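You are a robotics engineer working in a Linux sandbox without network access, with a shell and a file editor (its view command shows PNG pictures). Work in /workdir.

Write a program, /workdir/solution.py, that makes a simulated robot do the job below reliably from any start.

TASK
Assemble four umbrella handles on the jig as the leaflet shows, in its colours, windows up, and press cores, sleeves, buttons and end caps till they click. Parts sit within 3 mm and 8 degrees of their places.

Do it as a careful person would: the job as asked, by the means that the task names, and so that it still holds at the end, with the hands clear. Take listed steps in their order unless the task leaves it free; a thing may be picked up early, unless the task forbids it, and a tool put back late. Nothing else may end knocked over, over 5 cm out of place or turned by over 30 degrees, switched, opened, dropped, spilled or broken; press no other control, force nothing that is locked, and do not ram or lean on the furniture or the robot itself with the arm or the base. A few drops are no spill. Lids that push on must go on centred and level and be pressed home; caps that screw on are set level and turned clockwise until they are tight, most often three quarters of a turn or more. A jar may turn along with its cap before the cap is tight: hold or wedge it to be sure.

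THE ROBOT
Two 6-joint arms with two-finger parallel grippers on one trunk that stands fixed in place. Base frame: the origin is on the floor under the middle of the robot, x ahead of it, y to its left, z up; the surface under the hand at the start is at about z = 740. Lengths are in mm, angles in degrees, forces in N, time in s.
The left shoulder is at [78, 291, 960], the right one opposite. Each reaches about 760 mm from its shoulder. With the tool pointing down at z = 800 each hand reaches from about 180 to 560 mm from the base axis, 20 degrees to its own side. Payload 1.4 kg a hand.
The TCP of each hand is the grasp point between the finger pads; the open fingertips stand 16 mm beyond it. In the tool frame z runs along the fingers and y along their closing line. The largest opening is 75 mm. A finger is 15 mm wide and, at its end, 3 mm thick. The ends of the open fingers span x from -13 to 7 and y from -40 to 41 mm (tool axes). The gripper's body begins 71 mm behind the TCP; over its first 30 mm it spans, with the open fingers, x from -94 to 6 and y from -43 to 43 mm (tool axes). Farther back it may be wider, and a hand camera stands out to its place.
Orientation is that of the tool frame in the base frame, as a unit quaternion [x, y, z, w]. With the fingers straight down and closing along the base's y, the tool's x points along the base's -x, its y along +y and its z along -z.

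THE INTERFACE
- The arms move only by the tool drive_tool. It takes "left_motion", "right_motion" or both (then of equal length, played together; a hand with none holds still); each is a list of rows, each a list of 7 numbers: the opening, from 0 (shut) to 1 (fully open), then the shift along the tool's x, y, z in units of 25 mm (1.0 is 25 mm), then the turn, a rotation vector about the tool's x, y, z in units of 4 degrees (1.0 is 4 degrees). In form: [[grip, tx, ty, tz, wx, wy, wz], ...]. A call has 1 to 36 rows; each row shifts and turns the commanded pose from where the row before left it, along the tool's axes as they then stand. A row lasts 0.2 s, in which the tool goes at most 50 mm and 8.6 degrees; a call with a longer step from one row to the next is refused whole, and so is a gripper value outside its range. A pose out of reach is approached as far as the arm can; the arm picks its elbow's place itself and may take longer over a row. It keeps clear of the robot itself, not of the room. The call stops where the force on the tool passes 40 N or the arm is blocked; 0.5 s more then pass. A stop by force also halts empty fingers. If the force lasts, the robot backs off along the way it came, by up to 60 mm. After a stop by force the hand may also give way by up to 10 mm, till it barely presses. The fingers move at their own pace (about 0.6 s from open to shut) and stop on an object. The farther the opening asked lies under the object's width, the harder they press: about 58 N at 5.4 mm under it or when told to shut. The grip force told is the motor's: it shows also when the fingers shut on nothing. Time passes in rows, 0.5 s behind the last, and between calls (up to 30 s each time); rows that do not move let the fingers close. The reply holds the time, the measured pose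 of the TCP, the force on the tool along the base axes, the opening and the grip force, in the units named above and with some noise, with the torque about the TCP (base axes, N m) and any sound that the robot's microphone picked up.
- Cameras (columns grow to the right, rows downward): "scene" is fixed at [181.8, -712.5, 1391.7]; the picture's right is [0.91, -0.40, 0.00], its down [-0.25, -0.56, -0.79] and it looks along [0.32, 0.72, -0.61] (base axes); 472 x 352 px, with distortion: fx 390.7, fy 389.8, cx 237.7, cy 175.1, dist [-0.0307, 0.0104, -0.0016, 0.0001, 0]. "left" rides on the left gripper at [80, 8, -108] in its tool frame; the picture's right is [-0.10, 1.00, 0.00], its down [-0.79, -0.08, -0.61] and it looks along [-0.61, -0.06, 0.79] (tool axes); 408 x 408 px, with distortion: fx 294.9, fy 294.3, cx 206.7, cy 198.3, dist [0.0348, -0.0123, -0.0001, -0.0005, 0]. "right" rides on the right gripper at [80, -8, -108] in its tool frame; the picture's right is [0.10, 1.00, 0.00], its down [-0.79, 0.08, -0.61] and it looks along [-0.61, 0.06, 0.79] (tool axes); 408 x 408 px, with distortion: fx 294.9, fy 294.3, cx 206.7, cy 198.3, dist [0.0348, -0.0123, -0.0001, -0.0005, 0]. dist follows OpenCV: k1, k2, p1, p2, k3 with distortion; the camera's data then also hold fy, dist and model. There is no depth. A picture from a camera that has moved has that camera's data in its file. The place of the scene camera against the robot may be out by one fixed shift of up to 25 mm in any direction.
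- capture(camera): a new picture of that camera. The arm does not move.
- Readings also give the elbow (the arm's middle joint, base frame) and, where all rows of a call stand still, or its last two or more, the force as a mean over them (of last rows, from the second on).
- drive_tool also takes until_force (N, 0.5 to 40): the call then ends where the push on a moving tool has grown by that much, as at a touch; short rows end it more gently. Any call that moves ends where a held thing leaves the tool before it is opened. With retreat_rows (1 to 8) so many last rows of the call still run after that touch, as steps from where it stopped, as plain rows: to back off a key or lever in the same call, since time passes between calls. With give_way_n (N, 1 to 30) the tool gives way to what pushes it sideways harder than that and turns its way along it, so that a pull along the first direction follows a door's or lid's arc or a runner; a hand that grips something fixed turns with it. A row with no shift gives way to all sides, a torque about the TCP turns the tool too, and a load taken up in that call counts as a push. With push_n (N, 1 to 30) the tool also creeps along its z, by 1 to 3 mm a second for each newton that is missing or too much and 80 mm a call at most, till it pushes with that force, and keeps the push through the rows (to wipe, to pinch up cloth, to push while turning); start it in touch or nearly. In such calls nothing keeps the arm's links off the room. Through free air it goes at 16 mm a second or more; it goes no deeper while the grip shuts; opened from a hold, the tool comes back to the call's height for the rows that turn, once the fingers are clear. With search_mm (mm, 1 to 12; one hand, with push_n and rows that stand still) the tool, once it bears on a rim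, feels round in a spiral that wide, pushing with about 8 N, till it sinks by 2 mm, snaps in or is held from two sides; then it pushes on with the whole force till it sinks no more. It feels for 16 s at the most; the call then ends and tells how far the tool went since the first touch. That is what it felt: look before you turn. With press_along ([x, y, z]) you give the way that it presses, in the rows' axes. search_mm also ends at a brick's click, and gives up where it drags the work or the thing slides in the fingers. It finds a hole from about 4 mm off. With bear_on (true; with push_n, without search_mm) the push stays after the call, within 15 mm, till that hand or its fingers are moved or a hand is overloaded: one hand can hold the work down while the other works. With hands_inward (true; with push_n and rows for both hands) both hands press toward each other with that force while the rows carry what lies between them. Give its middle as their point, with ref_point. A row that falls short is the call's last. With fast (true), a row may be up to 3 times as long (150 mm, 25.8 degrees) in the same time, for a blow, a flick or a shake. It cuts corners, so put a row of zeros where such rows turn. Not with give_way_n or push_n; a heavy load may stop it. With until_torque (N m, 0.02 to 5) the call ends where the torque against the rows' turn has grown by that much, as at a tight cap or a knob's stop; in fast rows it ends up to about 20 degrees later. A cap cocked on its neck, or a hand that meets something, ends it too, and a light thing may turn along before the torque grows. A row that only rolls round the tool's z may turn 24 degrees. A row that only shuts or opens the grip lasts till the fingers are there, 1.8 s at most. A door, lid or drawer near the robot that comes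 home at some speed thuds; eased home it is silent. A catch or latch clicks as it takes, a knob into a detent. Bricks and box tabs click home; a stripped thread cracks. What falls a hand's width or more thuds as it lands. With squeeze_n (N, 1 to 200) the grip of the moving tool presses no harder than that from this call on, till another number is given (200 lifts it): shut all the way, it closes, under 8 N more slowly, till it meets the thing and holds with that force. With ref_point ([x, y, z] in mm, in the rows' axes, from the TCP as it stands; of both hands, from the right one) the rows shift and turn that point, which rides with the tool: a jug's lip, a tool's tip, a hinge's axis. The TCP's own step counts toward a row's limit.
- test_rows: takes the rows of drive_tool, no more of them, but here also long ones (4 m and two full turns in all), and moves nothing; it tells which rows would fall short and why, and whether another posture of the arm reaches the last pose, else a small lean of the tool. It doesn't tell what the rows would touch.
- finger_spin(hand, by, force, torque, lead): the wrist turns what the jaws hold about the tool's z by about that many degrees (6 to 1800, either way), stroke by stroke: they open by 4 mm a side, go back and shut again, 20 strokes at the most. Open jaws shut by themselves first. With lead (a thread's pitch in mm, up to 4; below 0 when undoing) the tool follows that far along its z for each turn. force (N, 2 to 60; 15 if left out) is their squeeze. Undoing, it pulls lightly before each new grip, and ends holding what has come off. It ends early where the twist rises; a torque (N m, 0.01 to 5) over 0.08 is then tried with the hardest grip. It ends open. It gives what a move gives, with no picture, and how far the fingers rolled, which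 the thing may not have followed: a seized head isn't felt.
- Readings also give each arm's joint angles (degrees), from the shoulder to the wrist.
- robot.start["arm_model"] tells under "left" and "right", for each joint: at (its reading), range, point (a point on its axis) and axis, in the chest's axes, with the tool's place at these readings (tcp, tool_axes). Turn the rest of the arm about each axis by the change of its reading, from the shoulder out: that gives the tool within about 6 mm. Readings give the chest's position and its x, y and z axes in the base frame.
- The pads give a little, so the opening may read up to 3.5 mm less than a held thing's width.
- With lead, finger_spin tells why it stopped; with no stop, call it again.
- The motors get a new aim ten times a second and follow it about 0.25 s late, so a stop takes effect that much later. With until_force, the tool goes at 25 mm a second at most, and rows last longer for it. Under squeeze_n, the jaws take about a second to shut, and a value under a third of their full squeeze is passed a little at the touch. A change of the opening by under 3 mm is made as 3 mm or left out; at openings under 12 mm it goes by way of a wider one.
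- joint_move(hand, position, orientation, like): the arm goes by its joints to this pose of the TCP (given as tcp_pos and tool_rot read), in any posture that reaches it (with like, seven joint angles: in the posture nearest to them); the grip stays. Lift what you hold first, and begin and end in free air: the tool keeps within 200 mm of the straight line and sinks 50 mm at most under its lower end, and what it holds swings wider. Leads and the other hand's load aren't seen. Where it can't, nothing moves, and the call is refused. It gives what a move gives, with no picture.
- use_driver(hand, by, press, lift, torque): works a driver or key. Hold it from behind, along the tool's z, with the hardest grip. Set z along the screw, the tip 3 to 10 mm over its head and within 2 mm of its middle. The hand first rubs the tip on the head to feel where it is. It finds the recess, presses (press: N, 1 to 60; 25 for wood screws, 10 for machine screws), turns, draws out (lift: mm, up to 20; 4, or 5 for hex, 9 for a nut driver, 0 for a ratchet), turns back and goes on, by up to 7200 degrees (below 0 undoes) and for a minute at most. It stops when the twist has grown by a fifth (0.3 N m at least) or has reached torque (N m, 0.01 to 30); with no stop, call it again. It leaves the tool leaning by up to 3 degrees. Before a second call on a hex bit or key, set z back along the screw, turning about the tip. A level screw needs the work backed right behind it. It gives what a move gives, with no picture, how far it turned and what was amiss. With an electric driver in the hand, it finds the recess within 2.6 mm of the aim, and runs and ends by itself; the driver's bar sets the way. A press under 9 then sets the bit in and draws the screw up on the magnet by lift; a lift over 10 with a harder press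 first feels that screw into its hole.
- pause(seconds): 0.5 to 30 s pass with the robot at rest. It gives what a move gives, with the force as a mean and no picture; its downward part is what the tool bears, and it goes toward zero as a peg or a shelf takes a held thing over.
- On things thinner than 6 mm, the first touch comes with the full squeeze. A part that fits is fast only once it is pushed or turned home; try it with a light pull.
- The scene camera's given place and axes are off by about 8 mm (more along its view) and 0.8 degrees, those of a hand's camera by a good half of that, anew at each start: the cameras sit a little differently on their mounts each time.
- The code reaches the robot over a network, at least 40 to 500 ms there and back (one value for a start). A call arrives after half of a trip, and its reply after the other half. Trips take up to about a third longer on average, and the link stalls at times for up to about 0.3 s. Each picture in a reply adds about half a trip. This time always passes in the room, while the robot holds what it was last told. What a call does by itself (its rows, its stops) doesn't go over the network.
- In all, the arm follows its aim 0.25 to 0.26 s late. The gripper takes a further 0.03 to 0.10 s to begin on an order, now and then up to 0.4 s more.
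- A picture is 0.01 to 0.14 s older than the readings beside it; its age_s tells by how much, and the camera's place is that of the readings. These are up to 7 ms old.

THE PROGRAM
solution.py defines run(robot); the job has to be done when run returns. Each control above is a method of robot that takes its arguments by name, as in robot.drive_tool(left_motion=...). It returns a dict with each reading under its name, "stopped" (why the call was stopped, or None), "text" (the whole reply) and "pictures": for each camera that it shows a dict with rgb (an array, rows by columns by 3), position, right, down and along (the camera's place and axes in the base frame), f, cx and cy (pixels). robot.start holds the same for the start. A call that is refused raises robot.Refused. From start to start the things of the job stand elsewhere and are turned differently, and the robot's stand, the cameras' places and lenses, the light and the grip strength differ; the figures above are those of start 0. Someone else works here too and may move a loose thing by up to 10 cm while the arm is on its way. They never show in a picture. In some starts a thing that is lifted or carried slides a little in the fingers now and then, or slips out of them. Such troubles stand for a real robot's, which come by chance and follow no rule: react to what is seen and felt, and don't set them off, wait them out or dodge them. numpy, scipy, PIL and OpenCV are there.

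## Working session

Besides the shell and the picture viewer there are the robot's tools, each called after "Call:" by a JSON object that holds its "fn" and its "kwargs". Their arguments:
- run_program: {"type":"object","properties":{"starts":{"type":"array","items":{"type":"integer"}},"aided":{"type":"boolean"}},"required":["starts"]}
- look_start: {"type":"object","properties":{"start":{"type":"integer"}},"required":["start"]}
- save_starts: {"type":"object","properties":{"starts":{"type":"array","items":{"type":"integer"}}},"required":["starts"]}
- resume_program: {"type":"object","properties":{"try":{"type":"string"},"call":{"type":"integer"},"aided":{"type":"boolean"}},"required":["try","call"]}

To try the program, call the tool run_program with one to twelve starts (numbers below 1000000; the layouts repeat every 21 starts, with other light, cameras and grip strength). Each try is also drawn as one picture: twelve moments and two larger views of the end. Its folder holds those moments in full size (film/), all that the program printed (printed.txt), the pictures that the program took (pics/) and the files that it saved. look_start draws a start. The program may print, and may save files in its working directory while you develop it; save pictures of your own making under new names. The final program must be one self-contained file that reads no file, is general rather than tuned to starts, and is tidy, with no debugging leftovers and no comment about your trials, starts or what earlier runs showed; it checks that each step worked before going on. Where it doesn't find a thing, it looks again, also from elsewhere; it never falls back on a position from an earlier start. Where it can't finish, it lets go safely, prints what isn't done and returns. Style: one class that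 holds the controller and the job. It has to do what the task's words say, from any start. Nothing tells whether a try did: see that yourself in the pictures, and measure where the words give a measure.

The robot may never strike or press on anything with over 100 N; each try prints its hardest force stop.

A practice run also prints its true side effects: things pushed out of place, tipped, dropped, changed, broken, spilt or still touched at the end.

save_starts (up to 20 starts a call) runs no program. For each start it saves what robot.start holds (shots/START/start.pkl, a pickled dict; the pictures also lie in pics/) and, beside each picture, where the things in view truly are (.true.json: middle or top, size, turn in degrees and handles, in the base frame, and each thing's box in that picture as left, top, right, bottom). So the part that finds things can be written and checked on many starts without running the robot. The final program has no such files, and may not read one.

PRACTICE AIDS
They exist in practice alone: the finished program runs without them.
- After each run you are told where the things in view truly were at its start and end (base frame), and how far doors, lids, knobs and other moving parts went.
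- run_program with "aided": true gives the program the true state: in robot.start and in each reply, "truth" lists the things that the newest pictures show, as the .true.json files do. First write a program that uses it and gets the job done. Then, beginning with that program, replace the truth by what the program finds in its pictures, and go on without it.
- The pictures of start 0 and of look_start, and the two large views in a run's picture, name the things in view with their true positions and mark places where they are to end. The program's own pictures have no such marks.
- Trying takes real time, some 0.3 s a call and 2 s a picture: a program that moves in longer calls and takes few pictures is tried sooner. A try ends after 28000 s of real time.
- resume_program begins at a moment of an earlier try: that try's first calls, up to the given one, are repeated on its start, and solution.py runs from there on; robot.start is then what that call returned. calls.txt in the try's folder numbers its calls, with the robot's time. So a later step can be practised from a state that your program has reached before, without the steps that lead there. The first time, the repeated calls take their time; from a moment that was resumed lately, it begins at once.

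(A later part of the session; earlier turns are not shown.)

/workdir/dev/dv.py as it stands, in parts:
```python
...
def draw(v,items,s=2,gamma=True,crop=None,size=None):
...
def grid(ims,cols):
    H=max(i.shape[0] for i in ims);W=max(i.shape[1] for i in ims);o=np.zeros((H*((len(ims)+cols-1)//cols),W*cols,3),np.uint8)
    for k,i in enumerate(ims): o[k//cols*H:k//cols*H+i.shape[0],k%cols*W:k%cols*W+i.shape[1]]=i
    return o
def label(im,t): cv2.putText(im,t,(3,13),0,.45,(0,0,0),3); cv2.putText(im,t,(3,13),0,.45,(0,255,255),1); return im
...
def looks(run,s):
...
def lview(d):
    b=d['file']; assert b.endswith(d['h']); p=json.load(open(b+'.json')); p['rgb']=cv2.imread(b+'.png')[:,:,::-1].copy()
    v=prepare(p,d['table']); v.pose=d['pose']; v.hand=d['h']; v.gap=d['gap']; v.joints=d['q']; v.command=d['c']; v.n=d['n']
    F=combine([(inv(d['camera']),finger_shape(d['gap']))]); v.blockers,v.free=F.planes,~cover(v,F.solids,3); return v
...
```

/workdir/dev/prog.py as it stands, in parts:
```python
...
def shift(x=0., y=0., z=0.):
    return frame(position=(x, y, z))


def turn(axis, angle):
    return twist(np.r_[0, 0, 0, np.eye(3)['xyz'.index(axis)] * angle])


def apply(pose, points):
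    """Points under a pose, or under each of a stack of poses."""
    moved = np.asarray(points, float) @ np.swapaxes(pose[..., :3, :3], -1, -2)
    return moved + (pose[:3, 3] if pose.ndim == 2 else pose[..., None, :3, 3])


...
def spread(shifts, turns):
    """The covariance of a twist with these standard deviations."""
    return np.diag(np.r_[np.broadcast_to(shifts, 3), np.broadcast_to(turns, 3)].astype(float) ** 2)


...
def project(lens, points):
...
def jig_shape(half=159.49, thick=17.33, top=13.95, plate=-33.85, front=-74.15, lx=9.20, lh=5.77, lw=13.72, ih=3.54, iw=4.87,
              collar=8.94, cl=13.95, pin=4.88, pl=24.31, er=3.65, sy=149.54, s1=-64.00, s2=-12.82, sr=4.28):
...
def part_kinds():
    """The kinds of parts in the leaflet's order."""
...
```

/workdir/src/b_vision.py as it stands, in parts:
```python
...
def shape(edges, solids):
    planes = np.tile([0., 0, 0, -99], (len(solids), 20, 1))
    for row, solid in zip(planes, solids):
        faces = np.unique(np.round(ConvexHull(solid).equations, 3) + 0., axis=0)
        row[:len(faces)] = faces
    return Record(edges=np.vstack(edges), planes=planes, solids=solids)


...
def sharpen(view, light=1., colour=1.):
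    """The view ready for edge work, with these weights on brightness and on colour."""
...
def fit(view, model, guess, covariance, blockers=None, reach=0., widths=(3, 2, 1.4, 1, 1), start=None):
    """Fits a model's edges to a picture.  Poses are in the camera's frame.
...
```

```bash
cd /workdir && cat tmp/v1.py; cat > tmp/s1.py <<'EOF'
# usage: run start call[:x,y]...   draws looks with the model of the jig and held part
from v1 import *
run,s=sys.argv[1],int(sys.argv[2]); L=looks(run,s); K=part_kinds(); ims=[]
size=int(os.environ.get('SZ',400)); sc=float(os.environ.get('SC',3)); ov=int(os.environ.get('OV',1))
for a in sys.argv[3:]:
    n=int(a); n=min({d['n'] for d in L},key=lambda m:abs(m-n)); D=[d for d in L if d['n']==n]; d=D[-1]; v=lview(d); items=[]
    loc=[e for e in D if e['tag']=='loc']
    if loc: items.append((inv(loc[-1]['pose'])@loc[-1]['thing'],K[loc[-1]['kind']].shape,(0,255,0)))
    elif d['grip'] is not None: items.append((inv(d['camera'])@d['grip'],K[d['held']].shape,(0,255,0)))
    items.append((inv(d['pose'])@d['jig'],jig_shape(),(0,0,255)))
    c=project(v.lens,items[0][0][:3,3]) if len(items)>1 else project(v.lens,apply(inv(d['camera']),(0,0,40)))
    ims.append(label(draw(v,items if ov else [],sc,crop=c,size=size),'%d %s'%(n,d['h'])))
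cv2.imwrite('tmp/o.png',grid(ims,int(os.environ.get('COLS',4))))
EOF
OV=0 python tmp/s1.py 025 40 164 169 178 196 380 387 399 420
```

```text
import sys;sys.path.insert(0,'/workdir/dev')
from dv import *
def view(f):
    d=load(f); v=prepare(d['pic'],d['table']); v.pose=d['pose']; v.blockers=finger_shape(d['gap']).planes@d['camera']; return d,v
if __name__=='__main__':
    out,s,cols,size=sys.argv[1],float(sys.argv[2]),int(sys.argv[3]),int(sys.argv[4]); ims=[]
    for pat in sys.argv[5:]:
        for f in sorted(glob.glob(pat)):
            d,v=view(f); c=project(v.lens,apply(inv(d['camera']),(0,0,12)))
            ims.append(label(draw(v,[],s,crop=c,size=size),f.split('/')[1][4:]+' '+f.split('/')[-1][4:-4]))
    cv2.imwrite(out,grid(ims,cols))
```

View /workdir/tmp/o.png

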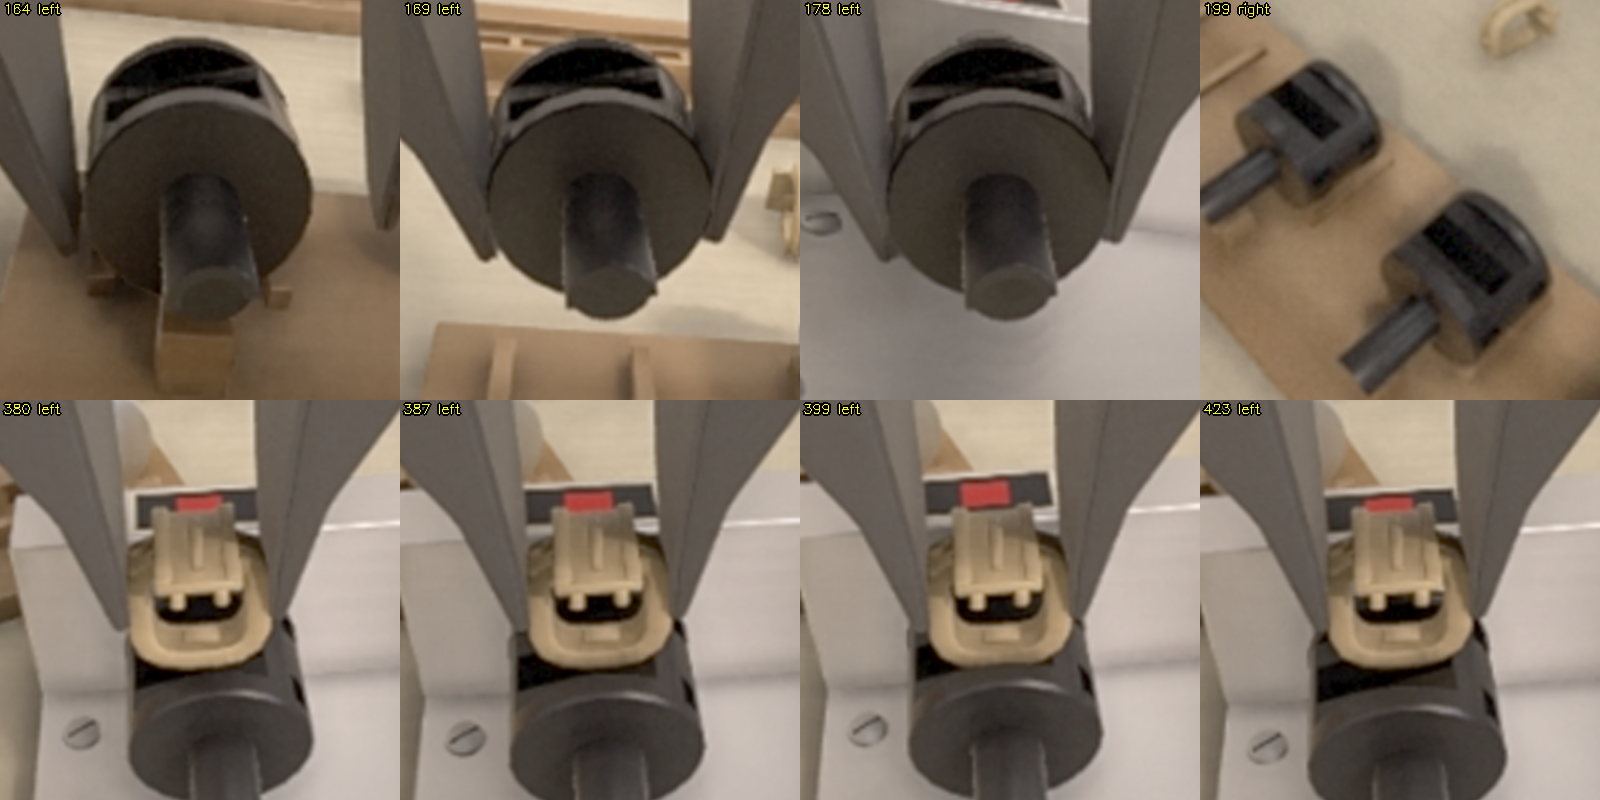

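```bash
cd /workdir && cat src/b_vision.py | sed -n '1,260p'
```

```text
# ---------------------------------------------------------------------------------- shapes
# A shape holds sample points of its edges (place, direction, radius, weight; a radius makes the
# point an outline of a round face) and the convex solids that it hides things with.


def line(start, end, step=2.5, weight=1., radius=0.):
    start, end = np.array(start, float), np.array(end, float)
    length = norm(end - start)
    count = max(1, int(length / step + .5))
    trim = min(.7, length / 4)
    along = trim + (np.arange(count)[:, None] + .5) / count * (length - 2 * trim)
    rest = np.tile(np.r_[(end - start) / length, radius, weight], (count, 1))
    return np.c_[start + along * (end - start) / length, rest]


def path(corners, **options):
    return np.vstack([line(a, b, **options) for a, b in zip(corners, corners[1:])])


def rectangle(x0, x1, y0, y1, z, **options):
    return path([(x0, y0, z), (x1, y0, z), (x1, y1, z), (x0, y1, z), (x0, y0, z)], **options)


def arc(x, radius, y=0., z=0., start=0., end=360., count=36, weight=1.):
    """Points of a circle round a line along x; angles count from z toward y."""
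    angle = np.radians(start + (np.arange(count) + .5) / count * (end - start))
    sin, cos, one = np.sin(angle), np.cos(angle), np.ones(count)
    return np.c_[x * one, y + radius * sin, z + radius * cos, 0 * one, cos, -sin, 0 * one, weight * one]


def flanks(start, end, radius, **options):
    return np.vstack([line(start, end, radius=side * radius, **options) for side in (-1, 1)])


def block(x0, x1, y0, y1, z0, z1):
    return np.array(list(product((x0, x1), (y0, y1), (z0, z1))), float)


def block_edges(x0, x1, y0, y1, z0, z1, **options):
    posts = [line((x, y, z0), (x, y, z1), **options) for x in (x0, x1) for y in (y0, y1)]
    return np.vstack(posts + [rectangle(x0, x1, y0, y1, z, **options) for z in (z0, z1)])


def drum(x0, x1, radius, y=0.):
    return np.vstack([arc(x, radius, y, count=16)[:, :3] for x in (x0, x1)])


def shape(edges, solids):
    planes = np.tile([0., 0, 0, -99], (len(solids), 20, 1))
    for row, solid in zip(planes, solids):
        faces = np.unique(np.round(ConvexHull(solid).equations, 3) + 0., axis=0)
        row[:len(faces)] = faces
    return Record(edges=np.vstack(edges), planes=planes, solids=solids)


def marked(edges, mark, solids):
    """A round shape with a mark that shows how it is rolled."""
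    return Record(**vars(shape(edges + mark, solids)), mark=shape(mark, solids))


def plain(solids):
    return shape([np.zeros((0, 8))], solids)


def combine(placed):
    """One shape from (pose, shape) pairs."""
    edges = [np.c_[apply(pose, s.edges[:, :3]), s.edges[:, 3:6] @ pose[:3, :3].T, s.edges[:, 6:]]
             for pose, s in placed]
    solids = [apply(pose, solid) for pose, s in placed for solid in s.solids]
    return Record(edges=np.vstack(edges), planes=np.vstack([s.planes @ inv(pose) for pose, s in placed]), solids=solids,
                  bounds=np.array([(solid.min(0), solid.max(0)) for solid in solids]))


def distance(points, scene):
    """How far points are from the table and from a scene's solids."""
    flat = points.reshape(-1, 3).astype(np.float32)
    gaps = flat[:, 2] - TABLE
    close = (scene.bounds[:, 0] < flat.max(0) + 15).all(1) & (scene.bounds[:, 1] > flat.min(0) - 15).all(1)
    for planes, (low, high) in zip(scene.planes[close].astype(np.float32), scene.bounds[close]):
        near = ((flat > low - 15) & (flat < high + 15)).all(1)
        gaps[near] = np.minimum(gaps[near], (flat[near] @ planes[:, :3].T + planes[:, 3]).max(1))
    return gaps.reshape(points.shape[:-1])


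# ---------------------------------------------------------------------------------- pictures


def project(lens, points):
    depth = np.maximum(points[..., 2], 1.)
    x, y = points[..., 0] / depth, points[..., 1] / depth
    k1, k2, p1, p2 = lens['dist'][:4]
    r2 = np.minimum(x * x + y * y, 2.)
    gain = 1 + r2 * (k1 + r2 * k2)
    return np.stack([lens['cx'] + lens['f'] * (x * gain + 2 * p1 * x * y + p2 * (r2 + 2 * x * x)),
                     lens['cy'] + lens['fy'] * (y * gain + 2 * p2 * x * y + p1 * (r2 + 2 * y * y))], -1)


def rays(lens, pixels):
    matrix = np.array([[lens['f'], 0, lens['cx']], [0, lens['fy'], lens['cy']], [0, 0, 1]])
    flat = cv2.undistortPoints(np.array(pixels, float).reshape(-1, 1, 2), matrix, np.array(lens['dist'], float))
    return np.c_[flat[:, 0], np.ones(len(flat))]


def sample(image, pixels, method=cv2.INTER_LINEAR):
    return cv2.remap(image, pixels.astype(np.float32), None, method, borderMode=cv2.BORDER_REPLICATE)


def prepare(picture, table):
    """A picture in which the table is mid grey; `table` is its tone as the camera gives it.

    A tone holds the logarithms of green, of red over green and of green over blue.
    """
    rgb = picture['rgb'].astype(np.float32)
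    rgb *= 170 / max(np.percentile(rgb[::4, ::4, 1], 85), 30)
    logs = np.log(cv2.GaussianBlur(rgb, (0, 0), .7) + 10)
    tone = cv2.transform(logs, np.float32([[0, 1, 0], [1, -1, 0], [0, 1, -1]])) - np.float32(table)
    rgb *= np.exp(np.float32([-1.07 * table[1], 0, 1.07 * table[2]]))
    return Record(lens=picture, rgb=np.uint16(rgb + .5), tone=tone, blockers=np.zeros((0, 20, 4)))


def sharpen(view, light=1., colour=1.):
    """The view ready for edge work, with these weights on brightness and on colour."""
    mix = np.float32([[.3, .5, .2], [1.1, -1.1, 0], [.5, .5, -1]]) * np.float32([[light], [colour], [colour]])
    image = cv2.GaussianBlur(cv2.transform(np.float32(view.rgb), mix), (0, 0), .6)
    dx, dy = (cv2.Sobel(image, -1, *order, scale=.125) for order in ((1, 0), (0, 1)))
    xx, xy, yy = (cv2.transform(a, np.ones((1, 3), np.float32)) for a in (dx * dx, dx * dy, dy * dy))
    size = np.sqrt(xx + yy)
    gain = 1 / ((size + 1e-3) * (size + 4))
    fine = cv2.resize(image, None, fx=2, fy=2, interpolation=cv2.INTER_CUBIC)
    return Record(**{**vars(view), 'fine': fine, 'slant': cv2.merge([(xx - yy) * gain, 2 * xy * gain])})


def hidden(points, planes, margin):
    """Which points the solids hide from the camera; both are in the camera's frame."""
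    slope = (points @ planes[..., :3].reshape(-1, 3).T).reshape(len(points), *planes.shape[:2]).astype(np.float32)
    cross = (margin - planes[..., 3]).astype(np.float32) / np.where(np.abs(slope) < 1e-6, np.float32(1e-6), slope)
    enter = np.where(slope < -1e-6, cross, 0).max(2)
    leave = np.where(slope >= -1e-6, cross, 1).min(2)
    return (np.maximum(enter, 0) < np.minimum(leave, 1)).any(1)


def visible(view, pose, model, blockers=None):
    """The model's edge points that the camera can see, with their numbers."""
    edges = model.edges.copy()
    sight = edges[:, :3] - inv(pose)[:3, 3]
    sight -= edges[:, 3:6] * (sight * edges[:, 3:6]).sum(1, keepdims=True)
    lean = np.clip(edges[:, 6:7] / norm(sight, axis=1, keepdims=True), -1, 1)
    edges[:, :3] += edges[:, 6:7] * (np.sqrt(1 - lean ** 2) * unit(np.cross(edges[:, 3:6], sight)) - lean * unit(sight))
    points = apply(pose, edges[:, :3])
    pixels = project(view.lens, points)
    seen = (points[:, 2] > 20) & (pixels > 3).all(1) & (pixels < np.array(view.rgb.shape[1::-1]) - 4).all(1)
    for planes, margin in ((view.blockers, 1.2), (blockers, .6), (model.planes @ inv(pose), -.25)):
        if planes is not None and len(planes) and seen.any():
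            seen[seen] = ~hidden(points[seen], planes, margin)
    return edges[seen], np.flatnonzero(seen)


def outline(view, pose, edges):
    """The pixels of edge points, their normals, and how far a twist of the pose moves them."""
    points = apply(pose, edges[:, :3])
    pixels = project(view.lens, points)
    tangent = unit(project(view.lens, points + .2 * edges[:, 3:6] @ pose[:3, :3].T) - pixels)
    normal = np.c_[-tangent[:, 1], tangent[:, 0]]
    depth = points[:, 2:]
    pull = np.c_[normal, -(normal * points[:, :2]).sum(1, keepdims=True) / depth] @ pose[:3, :3]
    pull *= view.lens['f'] / depth
    return pixels, normal, np.c_[pull, np.radians(np.cross(edges[:, :3], pull))]


def match(view, pixels, normal, width):
    """The offset of the likeliest picture edge along each normal, and how distinct it is."""
    steps = np.arange(-2.5 * width - 1.5, 2.5 * width + 1.6, .5)
    places = 2 * (pixels[:, None] + steps[:, None] * normal[:, None]) + .5
    tangent = normal[:, None, ::-1] * [1, -1]
    profile = sum(sample(view.fine, places + side * tangent) for side in (-2.4, 0, 2.4)) / 3
    strength = norm(profile[:, 2:] - profile[:, :-2], axis=2)
    before, middle, after = strength[:, :-2], strength[:, 1:-1], strength[:, 2:]
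    score = (middle >= before) * (middle > after) * (middle > 1.8) * np.sqrt(middle)
    score = score * np.exp(-.5 * (steps[2:-2] / width) ** 2)
    best = np.arange(len(pixels)), score.argmax(1)
    a, b, c = before[best], middle[best], after[best]
    offset = steps[2:-2][best[1]] + .25 * (a - c) / np.minimum(a - 2 * b + c, -1e-6)
    found = score[best] > 0
    return np.where(found, offset, 0), found * b * b / (b * b + 20)


def best_slide(view, pixels, normal, weight, reach):
    """The shift in the picture, up to `reach` pixels, that lays the points best on its edges."""
    steps = np.linspace(-reach, reach, 2 * int(reach / 1.3) + 3)
    slides = np.stack(np.meshgrid(steps, steps), -1).reshape(-1, 2)
    keep = slice(None, None, 1 + len(pixels) // 150)
    slant = sample(view.slant, pixels[keep, None] + slides)
    nx, ny = normal[keep, :1], normal[keep, 1:]
    score = weight[keep] @ np.maximum(slant[..., 0] * (nx * nx - ny * ny) + slant[..., 1] * 2 * nx * ny, 0)
    return slides[np.argmax(score * np.exp(-.15 * (slides ** 2).sum(1) / reach ** 2))]


def fit(view, model, guess, covariance, blockers=None, reach=0., widths=(3, 2, 1.4, 1, 1), start=None):
    """Fits a model's edges to a picture.  Poses are in the camera's frame.

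    Gives the pose, the information that the picture adds on it, the share of the edges that
    agree with the picture, and their number.
    """
    prior, pose = inv(covariance), guess if start is None else start
    for index, width in enumerate(widths):
        if index in (0, 2, len(widths) - 1):
            edges = visible(view, pose, model, blockers)[0]
        if len(edges) < 8:
            return Record(pose=guess, information=np.zeros((6, 6)), quality=0., support=0.)
        pixels, normal, jacobian = outline(view, pose, edges)
        slide = best_slide(view, pixels, normal, edges[:, 7], reach) if reach and not index else np.zeros(2)
        offset, distinct = match(view, pixels + slide, normal, width)
        error, residual, pull = offset + normal @ slide, offset, untwist(inv(pose) @ guess)
        for _ in range(3):
            weight = edges[:, 7] * distinct / (1 + (2 * residual / width) ** 2) / (.7 * width) ** 2
            information = jacobian.T @ (jacobian * weight[:, None])
            step = np.linalg.solve(information + prior, jacobian.T @ (weight * error) + prior @ pull)
            residual = error - jacobian @ step
        pose = pose @ twist(step)
    slant = sample(view.slant, (pixels + (error - residual)[:, None] * normal)[None])[0]
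    aligned = (slant[:, 0] * (normal[:, 0] ** 2 - normal[:, 1] ** 2) + 2 * slant[:, 1] * normal.prod(1)) / (norm(slant, axis=1) + .1)
    support = float(edges[:, 7] @ (distinct * np.clip(aligned / .7, 0, 1) * np.exp(-.5 * (residual / .7) ** 2)))
    return Record(pose=pose, information=information, quality=support / edges[:, 7].sum(), support=support)


def pin(view, guess, covariance, points, pixels):
    """The likeliest pose near the guess that puts these points of a model on these pixels."""
    pose, prior = guess, inv(covariance)
    for _ in range(3):
        now = project(view.lens, apply(pose, points))
        jacobian = np.stack([(project(view.lens, apply(pose @ twist(step), points)) - now).ravel() / .01
                             for step in .01 * np.eye(6)], 1)
        pull = jacobian.T @ (pixels - now).ravel() + prior @ untwist(inv(pose) @ guess)
        pose = pose @ twist(np.linalg.solve(jacobian.T @ jacobian + prior, pull))
    return pose


def cover(view, solids, grow=0):
    """The mask of the pixels that convex solids cover; their corners are in the camera's frame."""
    mask = np.zeros(view.rgb.shape[:2], np.uint8)
    for solid in solids:
        if solid[:, 2].min() > 5:
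            cv2.fillConvexPoly(mask, cv2.convexHull(np.round(8 * project(view.lens, solid)).astype(np.int32)), 1, shift=3)
    return cv2.dilate(mask, np.ones((2 * grow + 1,) * 2, np.uint8)) > 0


def on_level(view, pixels, height):
    """Where the rays of these pixels meet a level plane; rays that don't are carried far off."""
    directions = rays(view.lens, pixels) @ view.pose[:3, :3].T
    return view.pose[:3, 3] + directions * (height - view.pose[2, 3]) / np.minimum(directions[:, 2:], -.02)


def in_sight(view, places):
    """The pixels of places, and which of them are in the picture and clear of the hand."""
    points = apply(inv(view.pose), places)
    pixels = project(view.lens, points)
    inside = (norm(points[..., :2], axis=-1) < 1.1 * points[..., 2]) & ((pixels > 1) & (pixels < len(view.rgb) - 2)).all(-1)
    columns, rows = np.moveaxis(np.clip(pixels + .5, 0, len(view.rgb) - 1).astype(int), -1, 0)
    return pixels, inside & view.free[rows, columns]
```

```bash
cd /workdir && sed -n '260,371p' src/b_vision.py; cat > tmp/r1.py <<'EOF'
# roll of mounted cores: scan of mark quality over roll, in views of the catch step
from v1 import *
K=part_kinds(); C=K['core']
def scan(v,T,blk=None,R=np.arange(-30,31,2.)):
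    sh=sharpen(v); out=[]
    for r in R:
        P=T@turn('x',r); out.append(fit(sh,C.shape.mark,P,spread(.3,.2),blk,widths=(1,1)).support)
    return R,np.array(out)
for s in map(int,sys.argv[2:]):
    L=looks(sys.argv[1],s); res={}
    for d in L:
        if d['tag']=='jig' and d['held']=='catch':
            v=lview(d); J=inv(d['pose'])@d['jig']; G=inv(d['camera'])@d['grip']; p=apply(inv(J),G[:3,3]); slot=np.argmin(np.abs(PEGS-p[1]))
            if p[2]<33 or len(res.get(slot,[]))>2: continue
            T=J@shift(y=PEGS[slot])@shift(*C.seat); T=fit(sharpen(v),C.shape,T,spread(1.5,[.1,1,1]),K['catch'].shape.planes@inv(G),reach=8).pose
            R,q=scan(v,T,K['catch'].shape.planes@inv(G)); res.setdefault(slot,[]).append('%d(%.0f/%.0f)'%(R[q.argmax()],q.max(),np.median(q)))
    print(s,{int(k):' '.join(v) for k,v in res.items()})
EOF
python tmp/r1.py 025 28 40 29 31 37 38
```

```text
def painted(tone, colour):
    """Which pixels show a colour; their tone is taken against the table's."""
    light, red, yellow = np.moveaxis(tone, -1, 0)
    return {'red': lambda: (red > .55) & (yellow < .3) & (light < -.45),
            'yellow': lambda: (yellow > .55) & (red < .3) & (light > -.9),
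            'blue': lambda: (yellow < -.42) & (red < -.12),
            'pink': lambda: (red > .16) & (red < .6) & (yellow < -.13) & (light > -.9),
            'teal': lambda: (red < -.36) & (yellow > -.42),
            'black': lambda: (light < -.62) & (np.abs(red + .05) < .13) & (yellow < -.02) & (yellow > -.38),
            'white': lambda: (light > -.9) & (np.abs(red + .05) < .09) & (yellow < -.06) & (yellow > -.38),
            'beige': lambda: (yellow > .09) & (yellow < .55) & (red > .02) & (red < .03 + .55 * yellow) & (light > -.9),
            'wood': lambda: (red > .085) & (red < .35) & (yellow > .02) & (yellow < .5),
            'table': lambda: (light > -.6) & (np.abs(red) < .06) & (yellow > -.06) & (yellow < .1)}[colour]()


def patches(view, colour):
    """The mask of a colour off the hand.  The pale colours have to stand out from what is round them."""
    tone = view.tone
    if colour in ('white', 'beige'):
        coarse = cv2.medianBlur(np.clip(128 + tone[::4, ::4] * (90, 300, 300), 0, 255).astype(np.uint8), 17)
        ground = (cv2.resize(coarse, view.free.shape) - 128.) / (90, 300, 300)
        if colour == 'beige':
            return painted(tone - np.clip(ground[..., 2:], 0, .075) * (0, .5, 1), colour) & view.free
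        mask = painted(tone, colour) & ((ground[..., 2] - tone[..., 2] > .07) | (np.abs(ground[..., 0] - tone[..., 0]) > .1))
        return (cv2.morphologyEx(mask.astype(np.uint8), cv2.MORPH_CLOSE, np.ones((3, 3))) > 0) & view.free
    return painted(tone, colour) & view.free


def coloured(view, pose, solids, colour):
    """The share of what can be seen of solids that shows a colour; their pose is in the camera's frame."""
    mask = cover(view, [apply(pose, solid) for solid in solids]) & view.free
    return (painted(view.tone[mask], colour).sum() + .5) / (mask.sum() + 1)


def blobs(view, mask, height, smallest, largest):
    """The patches of a mask whose area across the view, in mm2, is within bounds if they lie at this height."""
    labels, stats, centres = cv2.connectedComponentsWithStats(mask.astype(np.uint8), connectivity=4)[1:]
    places = on_level(view, centres, height)
    offsets = apply(inv(view.pose), places)
    areas = stats[:, 4] * offsets[:, 2] ** 3 / norm(offsets, axis=1) / view.lens['f'] ** 2
    found = []
    for index in np.flatnonzero((areas > smallest) & (areas < largest) & (stats[:, 4] > 15) & (norm(offsets, axis=1) < 520)):
        size = int(2.2 * stats[index, 2:4].max()) + 10
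        corner = (centres[index] - size / 2).astype(int)
        window = np.stack(np.meshgrid(*(corner[:, None] + np.arange(size))), -1).astype(np.float32)
        own, free, rgb = (cv2.remap(image.astype(np.float32), window, None, cv2.INTER_NEAREST)
                          for image in (labels == index, view.free, view.rgb))
        wider = cv2.dilate(own, np.ones((3, 3)))
        inner, outer = (norm(rgb - cv2.blur(rgb * part[..., None], (7, 7)) / (cv2.blur(part, (7, 7))[..., None] + 1e-6), axis=2)
                        for part in (own, 1 - wider))
        found.append(Record(view=view, pixel=centres[index], place=places[index], range=offsets[index, 2] + 150 * (wider > free).any(),
                            corner=corner, own=(own + wider * (inner < outer)) > 0, free=free > 0))
    return found


def overlap(blob, pose, solids, rounds=0):
    """How well solids cover a patch after so many shifts toward it, and their pose then (in the camera's frame)."""
    lens, ends = blob.view.lens, np.cumsum([len(solid) for solid in solids])[:-1]
    corners, slide = project(lens, apply(pose, np.vstack(solids))) - blob.corner, np.zeros(2)
    for left in range(rounds, -1, -1):
        mask = np.zeros(blob.own.shape, np.uint8)
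        for solid in np.split(np.round(8 * (corners + slide)).astype(np.int32), ends):
            cv2.fillConvexPoly(mask, cv2.convexHull(solid), 1, shift=3)
        mask &= blob.free
        moments = cv2.moments(mask, True)
        if left and moments['m00']:
            slide += blob.pixel - blob.corner - np.array([moments['m10'], moments['m01']]) / moments['m00']
    return (mask & blob.own).sum() / (mask | blob.own).sum(), shift(*slide * pose[2, 3] / lens['f']) @ pose


def upright_doubt(pose, shifts, turns):
    """The covariance of a pose's twist, from standard deviations along the base's axes."""
    back = adjoint(frame(pose[:3, :3].T))
    return back @ spread(shifts, turns) @ back.T


def find_roll(model, pose, views):
    """The pose of a round part rolled to where its mark is seen, or else with the mark underneath."""
    rolls, scores = np.arange(-90, 91, 6), 0
    for view in map(sharpen, views):
        body = fit(view, model, inv(view.pose) @ pose, upright_doubt(pose, (6, 6, 3), (.1, 2, 4)), reach=12).pose
        fits = [fit(view, model.mark, body @ turn('x', roll), spread(.4, [2, .3, .3]), widths=(2, 1.4, 1, 1)) for roll in rolls]
        scores += np.array([result.support * (1 - .25 / max(result.quality, .01)) for result in fits]) + 3 * (np.abs(rolls) < 15)
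    return pose @ turn('x', rolls[np.argmax(scores)] if scores.max() > 10 * len(views) else 170)


def identify(kind, sightings, floor, rests):
    """The pose of a part that best explains its patches in some views, and how well it does."""
    def usual(pose):
        return .03 * pose[2, 2] + .05 * kind.round * (pose[0, 0] > 0)

    guesses, views = [], [sharpen(blob.view, *kind.contrast) for blob in sightings]
    for rest, yaw in product(rests, range(-180, 180, 15)):
        place = on_level(views[0], sightings[0].pixel, floor + apply(rest, kind.middle)[2])[0]
        pose = shift(*place[:2], floor) @ turn('z', yaw) @ rest
        laid = [overlap(blob, inv(blob.view.pose) @ pose, kind.patch, 2) for blob in sightings]
        score = np.mean([share for share, _ in laid]) + usual(pose)
        guesses.append((score, pose, [start for _, start in laid]))
    results = []
    for _, pose, starts in sorted(guesses, key=lambda guess: -guess[0])[:6]:
        doubt, scores = upright_doubt(pose, (6, 6, 2), (2, 2, 10)), []
        for blob, view, start in zip(sightings[::-1], views[::-1], starts[::-1]):
            guess = frame(view.pose[:3, :3].T @ pose[:3, :3], start[:3, 3])
            result = fit(view, kind.shape, guess, doubt, widths=(2.5, 2, 1.4, 1, 1))
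            scores.append(.7 * overlap(blob, result.pose, kind.patch)[0] + .4 * result.quality)
            pose = view.pose @ result.pose
        results.append((np.mean(scores) + usual(pose), pose))
    return max(results, key=lambda result: result[0])


28 {0: '-10(18/8) -10(15/7) -22(12/8)', 1: '0(16/8)', 2: '2(12/7) 2(11/7)', 3: '0(14/7)'}
40 {0: '-18(26/7) -16(10/7) -18(26/7)', 1: '-4(21/8)', 2: '0(20/8) 2(14/7)', 3: '0(22/9) 0(17/8) 0(17/7)'}
29 {0: '4(24/9) 4(20/8)', 1: '2(13/7) 2(19/8)', 2: '0(20/8)'}
31 {0: '-8(23/9) -10(18/7)', 1: '-2(19/9) 0(10/7)', 2: '0(20/9) 2(14/7)'}
37 {0: '-4(20/8) -4(15/7)', 1: '0(18/9) 2(13/7)', 2: '-2(11/7) -2(13/7)', 3: '0(18/8) 2(12/7)'}
38 {0: '2(19/8) 2(15/7)', 1: '2(17/8)', 2: '2(18/8)', 3: '-4(20/8) -4(15/7)'}
```

```bash
cd /workdir && sed -n '1,/== core 0  call 393/p' runs/025_start29/out.txt | grep -v "^      " | cut -c1-170 | awk '/== core 0/{c=1} {if(c&&n++>42)exit; print}' | head -150
```

```text
   find_jig left True Q 0.83 (522 21 782) yaw 0 tilt 0
   jig[44] True Q 0.82 [ 10.26 -14.99  20.81  -5.09  -4.04   0.33]
   jig[47] True Q 0.65 [-1.27  5.98 -1.01  1.35  0.28  0.  ]
   jig[49] False Q 0.17 [ 0. -0.  0. -0. -0.  0.]
   jig[51] True Q 0.81 [-0.71 -0.61 -2.74  0.08  0.44 -0.05]
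   jig[53] True Q 0.76 [ 2.12  1.37 -4.51  0.64 -0.04  0.29]
   find_jig right True Q 0.76 (517 19 782) yaw -2 tilt 0
   jig[58] False Q 0.20 [ 0.  0. -0. -0. -0. -0.]
   jig[60] True Q 0.84 [-2.03  0.82  1.15 -0.03  0.25  0.05]
   jig[62] True Q 0.81 [-6.8   4.2   0.85  0.66  0.42  0.05]
   jig[64] True Q 0.77 [ 0.78 -2.06 -1.57 -0.43  0.06 -0.02]
   jig[66] True Q 0.73 [ 2.01 -1.94 -1.51 -0.33 -0.27 -0.13]
STOCK call 79 fixtures [[325.0, -292.0, 745.0], 'tray (456 -293 751) yaw -1 tilt 1', [550.0, 281.0, 745.0], [696.0, 657.0, 880.0], [730.0, 91.0, 880.0]]
  inspect[79+14] beige catch (585 -32 746) yaw 124 tilt 73 s0.53 -> (576 -17 753) yaw -96 tilt 2 s0.62 | true beige catch (583 -8 753) yaw -94.0 tilt 0
FIND_ALL True
== clear  call 93 t 228 cpu 20 MB 295
  inspect[93+5] beige catch (472 -83 761) yaw 110 tilt 1 s0.91 -> (473 -82 761) yaw 110 tilt 0 s0.79 | true beige catch (479 -80 761) yaw -69.0 tilt 0
  stage? beige catch (473 -82 761) yaw 110 tilt 0 s0.79 direct None
  pick[98] left cost 0.0 w 17.2 open 31.2 [  0.    7.8  16.3 -42.1 -42.1 -82.7] tool [ 10. -54.  18.]
   locate[101] catch Q 0.78 [ 1.22 -1.37  4.34 -1.21 -1.99 -0.02]  | true beige catch (479 -80 761) yaw -69.0 tilt 0
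   locate[103] catch Q 0.73 [-1.16  0.52 -0.18  0.54 -0.05  0.06]  | true beige catch (479 -80 761) yaw -69.0 tilt 0
   locate[105] catch Q 0.67 [-1.09 -0.33  0.1   0.6   0.1   0.27]  | true beige catch (479 -80 761) yaw -69.0 tilt 0
   settle 0.65 in 5
   grip[113] gap 16.0 Q 0.63 [0.   0.21 0.54 0.44 0.12 0.03] 
   settle 0.97 in 0
  STAGED beige catch (364 -49 759) yaw 105 tilt 1 s0.79 call 119
  inspect[119+4] beige catch (576 -9 752) yaw -95 tilt 3 s0.68 -> (573 -6 751) yaw -95 tilt 2 s0.70 | true beige catch (583 -8 753) yaw -94.0 tilt 0
  stage? beige catch (573 -6 751) yaw -95 tilt 2 s0.70 direct None
  pick[123] left cost 3.0 w 17.2 open 31.2 [ -0.   -5.8  21.1  23.5 -23.5  87.8] tool [  1. -31.  -6.]
   locate[125] catch Q 0.23 [13.83  4.15  3.39 -1.93  0.53  0.73]  | true beige catch (583 -8 753) yaw -94.0 tilt 0
Trying again: the catch is not where it was seen
   in pick < shift_aside < clear_jig < persist call 125
== clear  call 127 t 314 cpu 23 MB 295
  inspect[127+4] beige catch (576 -17 753) yaw -96 tilt 2 s0.62 -> (577 -17 751) yaw -95 tilt 2 s0.63 | true beige catch (583 -8 753) yaw -94.0 tilt 0
  stage? beige catch (577 -17 751) yaw -95 tilt 2 s0.63 direct None
  pick[131] left cost 4.1 w 17.2 open 31.2 [ -0.   -6.3  17.8  32.9 -32.9  85.6] tool [ -4. -41.  -5.]
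   locate[133] catch Q 0.20 [ 1.9   6.88  3.89 -0.94 -1.08 -0.55]  | true beige catch (583 -8 753) yaw -94.0 tilt 0
Trying again: the catch is not where it was seen
   in pick < shift_aside < clear_jig < persist call 133
== clear  call 135 t 333 cpu 25 MB 295
  inspect[135+5] beige catch (576 -20 754) yaw -94 tilt 3 s0.70 -> (579 -10 751) yaw -98 tilt 3 s0.81 | true beige catch (583 -8 753) yaw -94.0 tilt 0
  stage? beige catch (579 -10 751) yaw -98 tilt 3 s0.81 direct None
  pick[140] left cost 7.4 w 21.3 open 35.3 [ -6.8  -7.   16.4   5.1 -34.6  53.7] tool [-20. -25. -42.]
   locate[143] catch Q 0.59 [ 4.73  5.44  0.96  1.31 -3.03  2.28]  | true beige catch (583 -8 753) yaw -94.0 tilt 0
   locate[145] catch Q 0.21 [-1.96 -1.    3.89  0.24 -0.95  1.  ]  | true beige catch (583 -8 753) yaw -94.0 tilt 0
Trying again: the catch is not where it was seen
   in pick < shift_aside < clear_jig < persist call 145
== clear  call 147 t 378 cpu 34 MB 295
  inspect[147+4] beige catch (584 -19 755) yaw -96 tilt 3 s0.63 -> (578 -8 751) yaw -96 tilt 3 s0.73 | true beige catch (583 -8 753) yaw -94.0 tilt 0
  stage? beige catch (578 -8 751) yaw -96 tilt 3 s0.73 direct None
  pick[151] right cost 8.2 w 21.3 open 35.3 [  5.1  -7.1  16.9  33.8 -10.3 116.4] tool [ 15. -28.  22.]
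   locate[154] catch Q 0.31 [-6.48 -5.8  -3.89 -1.38 -0.38  3.42]  | true beige catch (583 -8 753) yaw -94.0 tilt 0
   locate[156] catch Q 0.12 [-0.05 -1.8   3.06  0.72 -0.07  0.35]  | true beige catch (583 -8 753) yaw -94.0 tilt 0
Trying again: the catch is not where it was seen
   in pick < shift_aside < clear_jig < persist call 156
== clear  call 158 t 430 cpu 59 MB 295
  inspect[158+5] beige catch (583 -14 756) yaw -94 tilt 2 s0.81 -> (577 -8 751) yaw -95 tilt 2 s0.72 | true beige catch (583 -8 753) yaw -94.0 tilt 0
  stage? beige catch (577 -8 751) yaw -95 tilt 2 s0.72 direct None
  pick[163] left cost 10.2 w 20.0 open 34.0 [ -0.5  -1.9  10.4  18.1 -26.9  73.5] tool [ -5. -30. -20.]
   locate[165] catch Q 0.60 [ 3.87  3.61  3.72 -0.52  0.17  1.16]  | true beige catch (583 -8 753) yaw -94.0 tilt 0
   locate[167] catch Q 0.33 [ 0.6   0.3  -1.36 -0.43 -0.92  0.52]  | no truth near
   locate[169] catch Q 0.01 [ 0.16 -0.22  0.11 -0.07 -0.08 -0.04]  | no truth near
   settle 0.34 in 2
   grip[174] gap 16.2 Q 0.39 [-2.14 -0.03  2.54 -3.23 -1.28 -3.17] SLID
   settle 1.24 in 2
  STAGED beige catch (520 439 750) yaw -90 tilt 0 s0.72 call 182
  inspect[182+12] beige catch (571 -1 750) yaw -93 tilt 2 s0.73 -> NONE | no truth near
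STOCK call 241 fixtures [[324.0, -295.0, 745.0], 'tray (456 -292 750) yaw -1 tilt 1', [561.0, 272.0, 745.0], [691.0, 658.0, 880.0], [728.0, 94.0, 880.0]]
  inspect[241+13] beige catch (516 -255 752) yaw 25 tilt 2 s0.43 -> NONE | true beige catch (528 -258 746) yaw 30.0 tilt 77
FIND_ALL False
== core 0  call 254 t 687 cpu 108 MB 295
  inspect[254+4] black core (333 -262 765) yaw -19 tilt 2 s0.94 -> (336 -266 763) yaw -21 tilt 1 s0.89 | true sprung core (347 -264 767) yaw 162.0 tilt 90
  stage? black core (336 -266 763) yaw -21 tilt 1 s0.89 direct left 4.5
  pick[258] left cost 4.5 w 33.2 open 47.2 [  1.4   0.    2.    0.  -48.    0. ] tool [ -9. -48. -19.]
   locate[261] core Q 0.58 [ 8.33  5.3  13.72  0.66  2.08  1.34]  | true sprung core (347 -264 767) yaw 162.0 tilt 90
   locate[263] core Q 0.71 [-1.44 -1.94 -0.    1.22 -0.89 -0.02]  | true sprung core (347 -264 767) yaw 162.0 tilt 90
   locate[265] core Q 0.45 [-0.57 -1.85  0.22 -0.55  0.61 -0.29]  | true sprung core (347 -264 767) yaw 162.0 tilt 90
   settle 0.72 in 1
   grip[269] gap 33.0 Q 0.59 [-0.76  0.08  0.21 -0.12  1.52 -0.41] 
  mount[269]
   grip[271] gap 33.0 Q 0.59 [-1.27  0.18  0.43 -1.11  1.18 -0.21] 
   jig[271] True Q 0.45 [ 0.08  0.15 -6.04  0.38  0.5   0.1 ]
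   grip[274] gap 33.0 Q 0.50 [-1.11  0.2   0.4  -2.35  1.1  -0.2 ] 
   jig[274] True Q 0.53 [-0.67 -0.07 -0.83  0.36 -0.03 -0.03]
   grip[276] gap 33.0 Q 0.50 [-1.13  0.12  0.42 -3.48  1.03 -0.44] 
   jig[276] True Q 0.47 [ 0.31 -0.1   0.22  0.14 -0.15  0.13]
   settle 19.77 in 4
   grip[281] gap 33.0 Q 0.39 [-1.2   0.1   0.43 -0.38  0.03 -0.38] 
   jig[281] True Q 0.48 [ 0.18  0.25 -0.1   0.13 -0.08  0.13]
   settle 18.39 in 4
   slide 17.1 (-7.7 -4.3) r[ 0.4  0.9 -1.2] -> 17.7 (-1.5 -15.6) r[ 1.8  4.3 -1.7]
   nudge (2.2, 1.3) 18.0 (0.3 -16.1) r[ 1.9  4.5 -1.6]
   grip[289] gap 33.0 Q 0.43 [-1.23  0.15  0.45 -3.31  0.45 -0.42] 
   jig[289] True Q 0.69 [ 0.73  2.61 -0.7  -0.01  0.12  0.38]
   settle 10.13 in 4
   slide 18.9 (3.5 -0.6) r[-1.   0.8 -0.4] -> 17.6 (10.1 -11.7) r[ 0.5  4.4 -1. ]
   nudge (2.2, 1.3) 17.6 (10.2 -12.1) r[ 0.4  4.5 -1.1]
   grip[297] gap 33.0 Q 0.45 [-1.25  0.14  0.45 -0.29  0.18 -0.55] 
   jig[297] True Q 0.66 [ 1.31  2.5   0.06  0.05 -0.03  0.36]
   settle 11.98 in 4
   slide 18.6 (0.1 -1.5) r[2.8 0.6 1. ] -> 17.4 (5.9 -13.6) r[ 4.3  4.5 -0. ]
   nudge (2.2, 1.3) 17.5 (6.0 -13.9) r[ 4.4  4.7 -0.1]
   grip[305] gap 33.0 Q 0.40 [-1.12  0.19  0.33 -2.89  0.12 -0.15] 
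   jig[305] True Q 0.71 [ 0.81  1.7  -0.07  0.13 -0.06  0.32]
   settle 8.43 in 4
   slide 16.1 (0.5 1.0) r[ 0.4 -0.2  0.2] -> 9.5 (1.5 -0.4) r[ 0.6  1.2 -0.5]
   nudge (2.2, 1.3) 9.1 (2.0 0.0) r[ 0.8  1.3 -0.5]
   nudge (4.5, 3) 9.2 (2.3 -0.0) r[ 0.7  1.5 -0.5]
   grip[314] gap 33.0 Q 0.43 [-1.34  0.25  0.45 -3.66  0.3  -0.19] 
   jig[314] True Q 0.70 [ 0.61  1.25  0.02  0.01 -0.    0.21]
   settle 5.86 in 4
   slide 14.6 (-1.2 0.9) r[-0.3  0.3  0.1] -> 9.3 (1.5 -0.2) r[ 0.1  1.7 -0. ]
   nudge (2.2, 1.3) 9.1 (1.8 -0.4) r[ 0.3  1.8 -0. ]
```

```bash
cd /workdir && f=runs/025_start39/out.txt; sed -n '1,/== core 0/p' $f | cut -c1-170 | grep -v "jig\[" ; sed -n '/== catch 3  call 434/,/== catch 3  call 566/p' $f | grep -v "^      "| cut -c1-170; sed -n '/== button 0  call 1342/,$p' $f | cut -c1-220
```

```text
   find_jig left True Q 0.79 (520 64 782) yaw -1 tilt 0
   find_jig right True Q 0.80 (528 72 782) yaw -4 tilt 0
STOCK call 78 fixtures [[354.0, -273.0, 745.0], [355.0, -147.0, 745.0], 'tray (463 -246 752) yaw -8 tilt 1', [544.0, 405.0, 745.0], [713.0, 696.0, 880.0], [730.0, -8.0, 8
      black sleeve (326 292 771) yaw -3 tilt 1 s0.93
      blue sleeve (328 422 773) yaw -3 tilt 1 s1.01
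      pink sleeve (321 360 775) yaw -3 tilt 1 s1.04
      teal sleeve (319 234 774) yaw -3 tilt 1 s1.05
      black core (354 -139 766) yaw -2 tilt 1 s1.01
      black core (351 -326 766) yaw -2 tilt 1 s0.94
      black core (348 -198 770) yaw -2 tilt 1 s0.91
      black core (353 -263 766) yaw -3 tilt 1 s0.69
      white cap (557 429 770) yaw -41 tilt 1 s0.82
      white cap (519 378 770) yaw -35 tilt 2 s0.81
      white cap (591 478 770) yaw -41 tilt 1 s0.74
      white cap (488 329 769) yaw -36 tilt 1 s0.73
      beige catch (348 73 752) yaw -53 tilt 1 s0.95
      beige catch (357 -421 753) yaw -77 tilt 1 s0.91
      beige catch (370 10 754) yaw -149 tilt 1 s0.89
      beige catch (500 18 760) yaw 131 tilt 1 s0.88
      red button (283 -281 745) yaw -38 tilt 1 s1.01
      white button (571 -369 743) yaw 144 tilt 2 s0.81
      black button (448 -311 762) yaw -16 tilt 47 s0.84
      yellow button (564 -57 743) yaw 166 tilt 1 s0.91
FIND_ALL True
== clear  call 78 t 154 cpu 20 MB 295
  inspect[78+4] beige catch (500 18 760) yaw 131 tilt 1 s0.88 -> (376 7 752) yaw -147 tilt 1 s0.62 | true beige catch (374 -1 753) yaw -146.0 tilt 0
  inspect[82+5] yellow button (564 -57 743) yaw 166 tilt 1 s0.91 -> (562 -57 744) yaw 168 tilt 2 s0.87 | true yellow button (560 -65 744) yaw -11.0 tilt 0
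  stage? yellow button (562 -57 744) yaw 168 tilt 2 s0.87 direct None
  pick[87] right cost 11.1 w 11.8 open 25.8 [ -1.2   2.   16.2  11.9  13.  172.1] tool [  9.  -8. -19.]
   locate[89] button Q 0.64 [-12.66 -11.71   5.84  -0.34  -2.71   8.39]  | no truth near
Trying again: a pose is out of reach
   in route < move < pick < shift_aside < clear_jig < persist call 89
== clear  call 91 t 230 cpu 60 MB 295
  inspect[91+4] yellow button (577 -48 750) yaw 176 tilt 4 s0.87 -> (566 -59 744) yaw 169 tilt 3 s0.61 | true yellow button (560 -65 744) yaw -11.0 tilt 0
  stage? yellow button (566 -59 744) yaw 169 tilt 3 s0.61 direct None
  pick[95] right cost 7.2 w 11.2 open 19.2 [ -1.9   0.   17.4   0.  -20.    0. ] tool [ -2. -17. -11.]
   locate[97] button Q 0.39 [11.61  9.44  7.73 -0.18 -0.25  5.6 ]  | no truth near
   locate[99] button Q 0.13 [-0.52  1.46  1.09  0.    0.87 -0.47]  | no truth near
Trying again: the button is not where it was seen
   in pick < shift_aside < clear_jig < persist call 99
== clear  call 101 t 252 cpu 62 MB 295
  inspect[101+8] yellow button (579 -51 752) yaw -6 tilt 3 s0.61 -> (617 -131 743) yaw -18 tilt 2 s0.68 | true yellow button (613 -134 744) yaw -14.0 tilt 0
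== core 0  call 109 t 271 cpu 63 MB 295
== catch 3  call 434 t 789 cpu 76 MB 295
  inspect[434+12] beige catch (376 7 752) yaw -147 tilt 1 s0.62 -> NONE | true beige catch (494 29 786) yaw 0.0 tilt 3
== catch 3  call 446 t 819 cpu 77 MB 295
STOCK call 493 fixtures [[370.0, -181.0, 745.0], 'tray (472 -239 754) yaw -7 tilt 1', [543.0, 413.0, 745.0], [701.0, 705.0, 880.0], [730.0, 1.0, 880.0]]
  inspect[493+13] beige catch (613 -131 751) yaw -92 tilt 1 s0.30 -> NONE | no truth near
== catch 3  call 506 t 936 cpu 87 MB 295
STOCK call 553 fixtures [[375.0, -241.0, 745.0], 'tray (471 -239 754) yaw -7 tilt 1', [542.0, 415.0, 745.0], [707.0, 705.0, 880.0], [730.0, 1.0, 880.0]]
  inspect[553+13] beige catch (508 18 755) yaw -68 tilt 78 s0.41 -> NONE | true beige catch (504 7 754) yaw 116.0 tilt 77
== catch 3  call 566 t 1045 cpu 96 MB 295
== button 0  call 1342 t 2411 cpu 208 MB 295
   [1346] REPLY right hand out of reach, approached as far as the arm can: row 8 (row 8: the arm would meet the robot's body; short by 2.0 mm and 4.0 degrees)
Trying again: the arm met something on its way
   in steer < move < travel < look_at < inspect < fit_part < persist call 1346
   [1348] REPLY right hand out of reach, approached as far as the arm can: row 1 (row 1: the arm would meet the robot's body; short by 5.0 mm and 1.0 degrees)
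   in steer < move < travel < look_at < inspect < fit_part < persist call 1348
   [1350] REPLY right hand out of reach, approached as far as the arm can: row 1 (row 1: the arm would meet the robot's body; short by 5.0 mm and 1.0 degrees)
   in steer < move < travel < look_at < inspect < fit_part < persist call 1350
   [1352] REPLY right hand out of reach, approached as far as the arm can: row 1 (row 1: the arm would meet the robot's body; short by 5.0 mm and 1.0 degrees)
Stopped: the arm met something on its way
Not done: catch of handle 4, sleeve of handle 4, button of handle 1, button of handle 2, button of handle 3, button of handle 4, cap of handle 1, cap of handle 2, cap of handle 3, cap of handle 4
== end  call 1352 t 2428 cpu 209 MB 295
drag left [ 0.06  0.6  -0.6   0.6   0.2   0.1  -0.02 -0.13  0.3   0.08 -0.09  0.07]
drag right [ 0.1   0.39 -0.6   0.59  0.04  0.05  0.01 -0.13 -0.05  0.16  0.15 -0.07]
```

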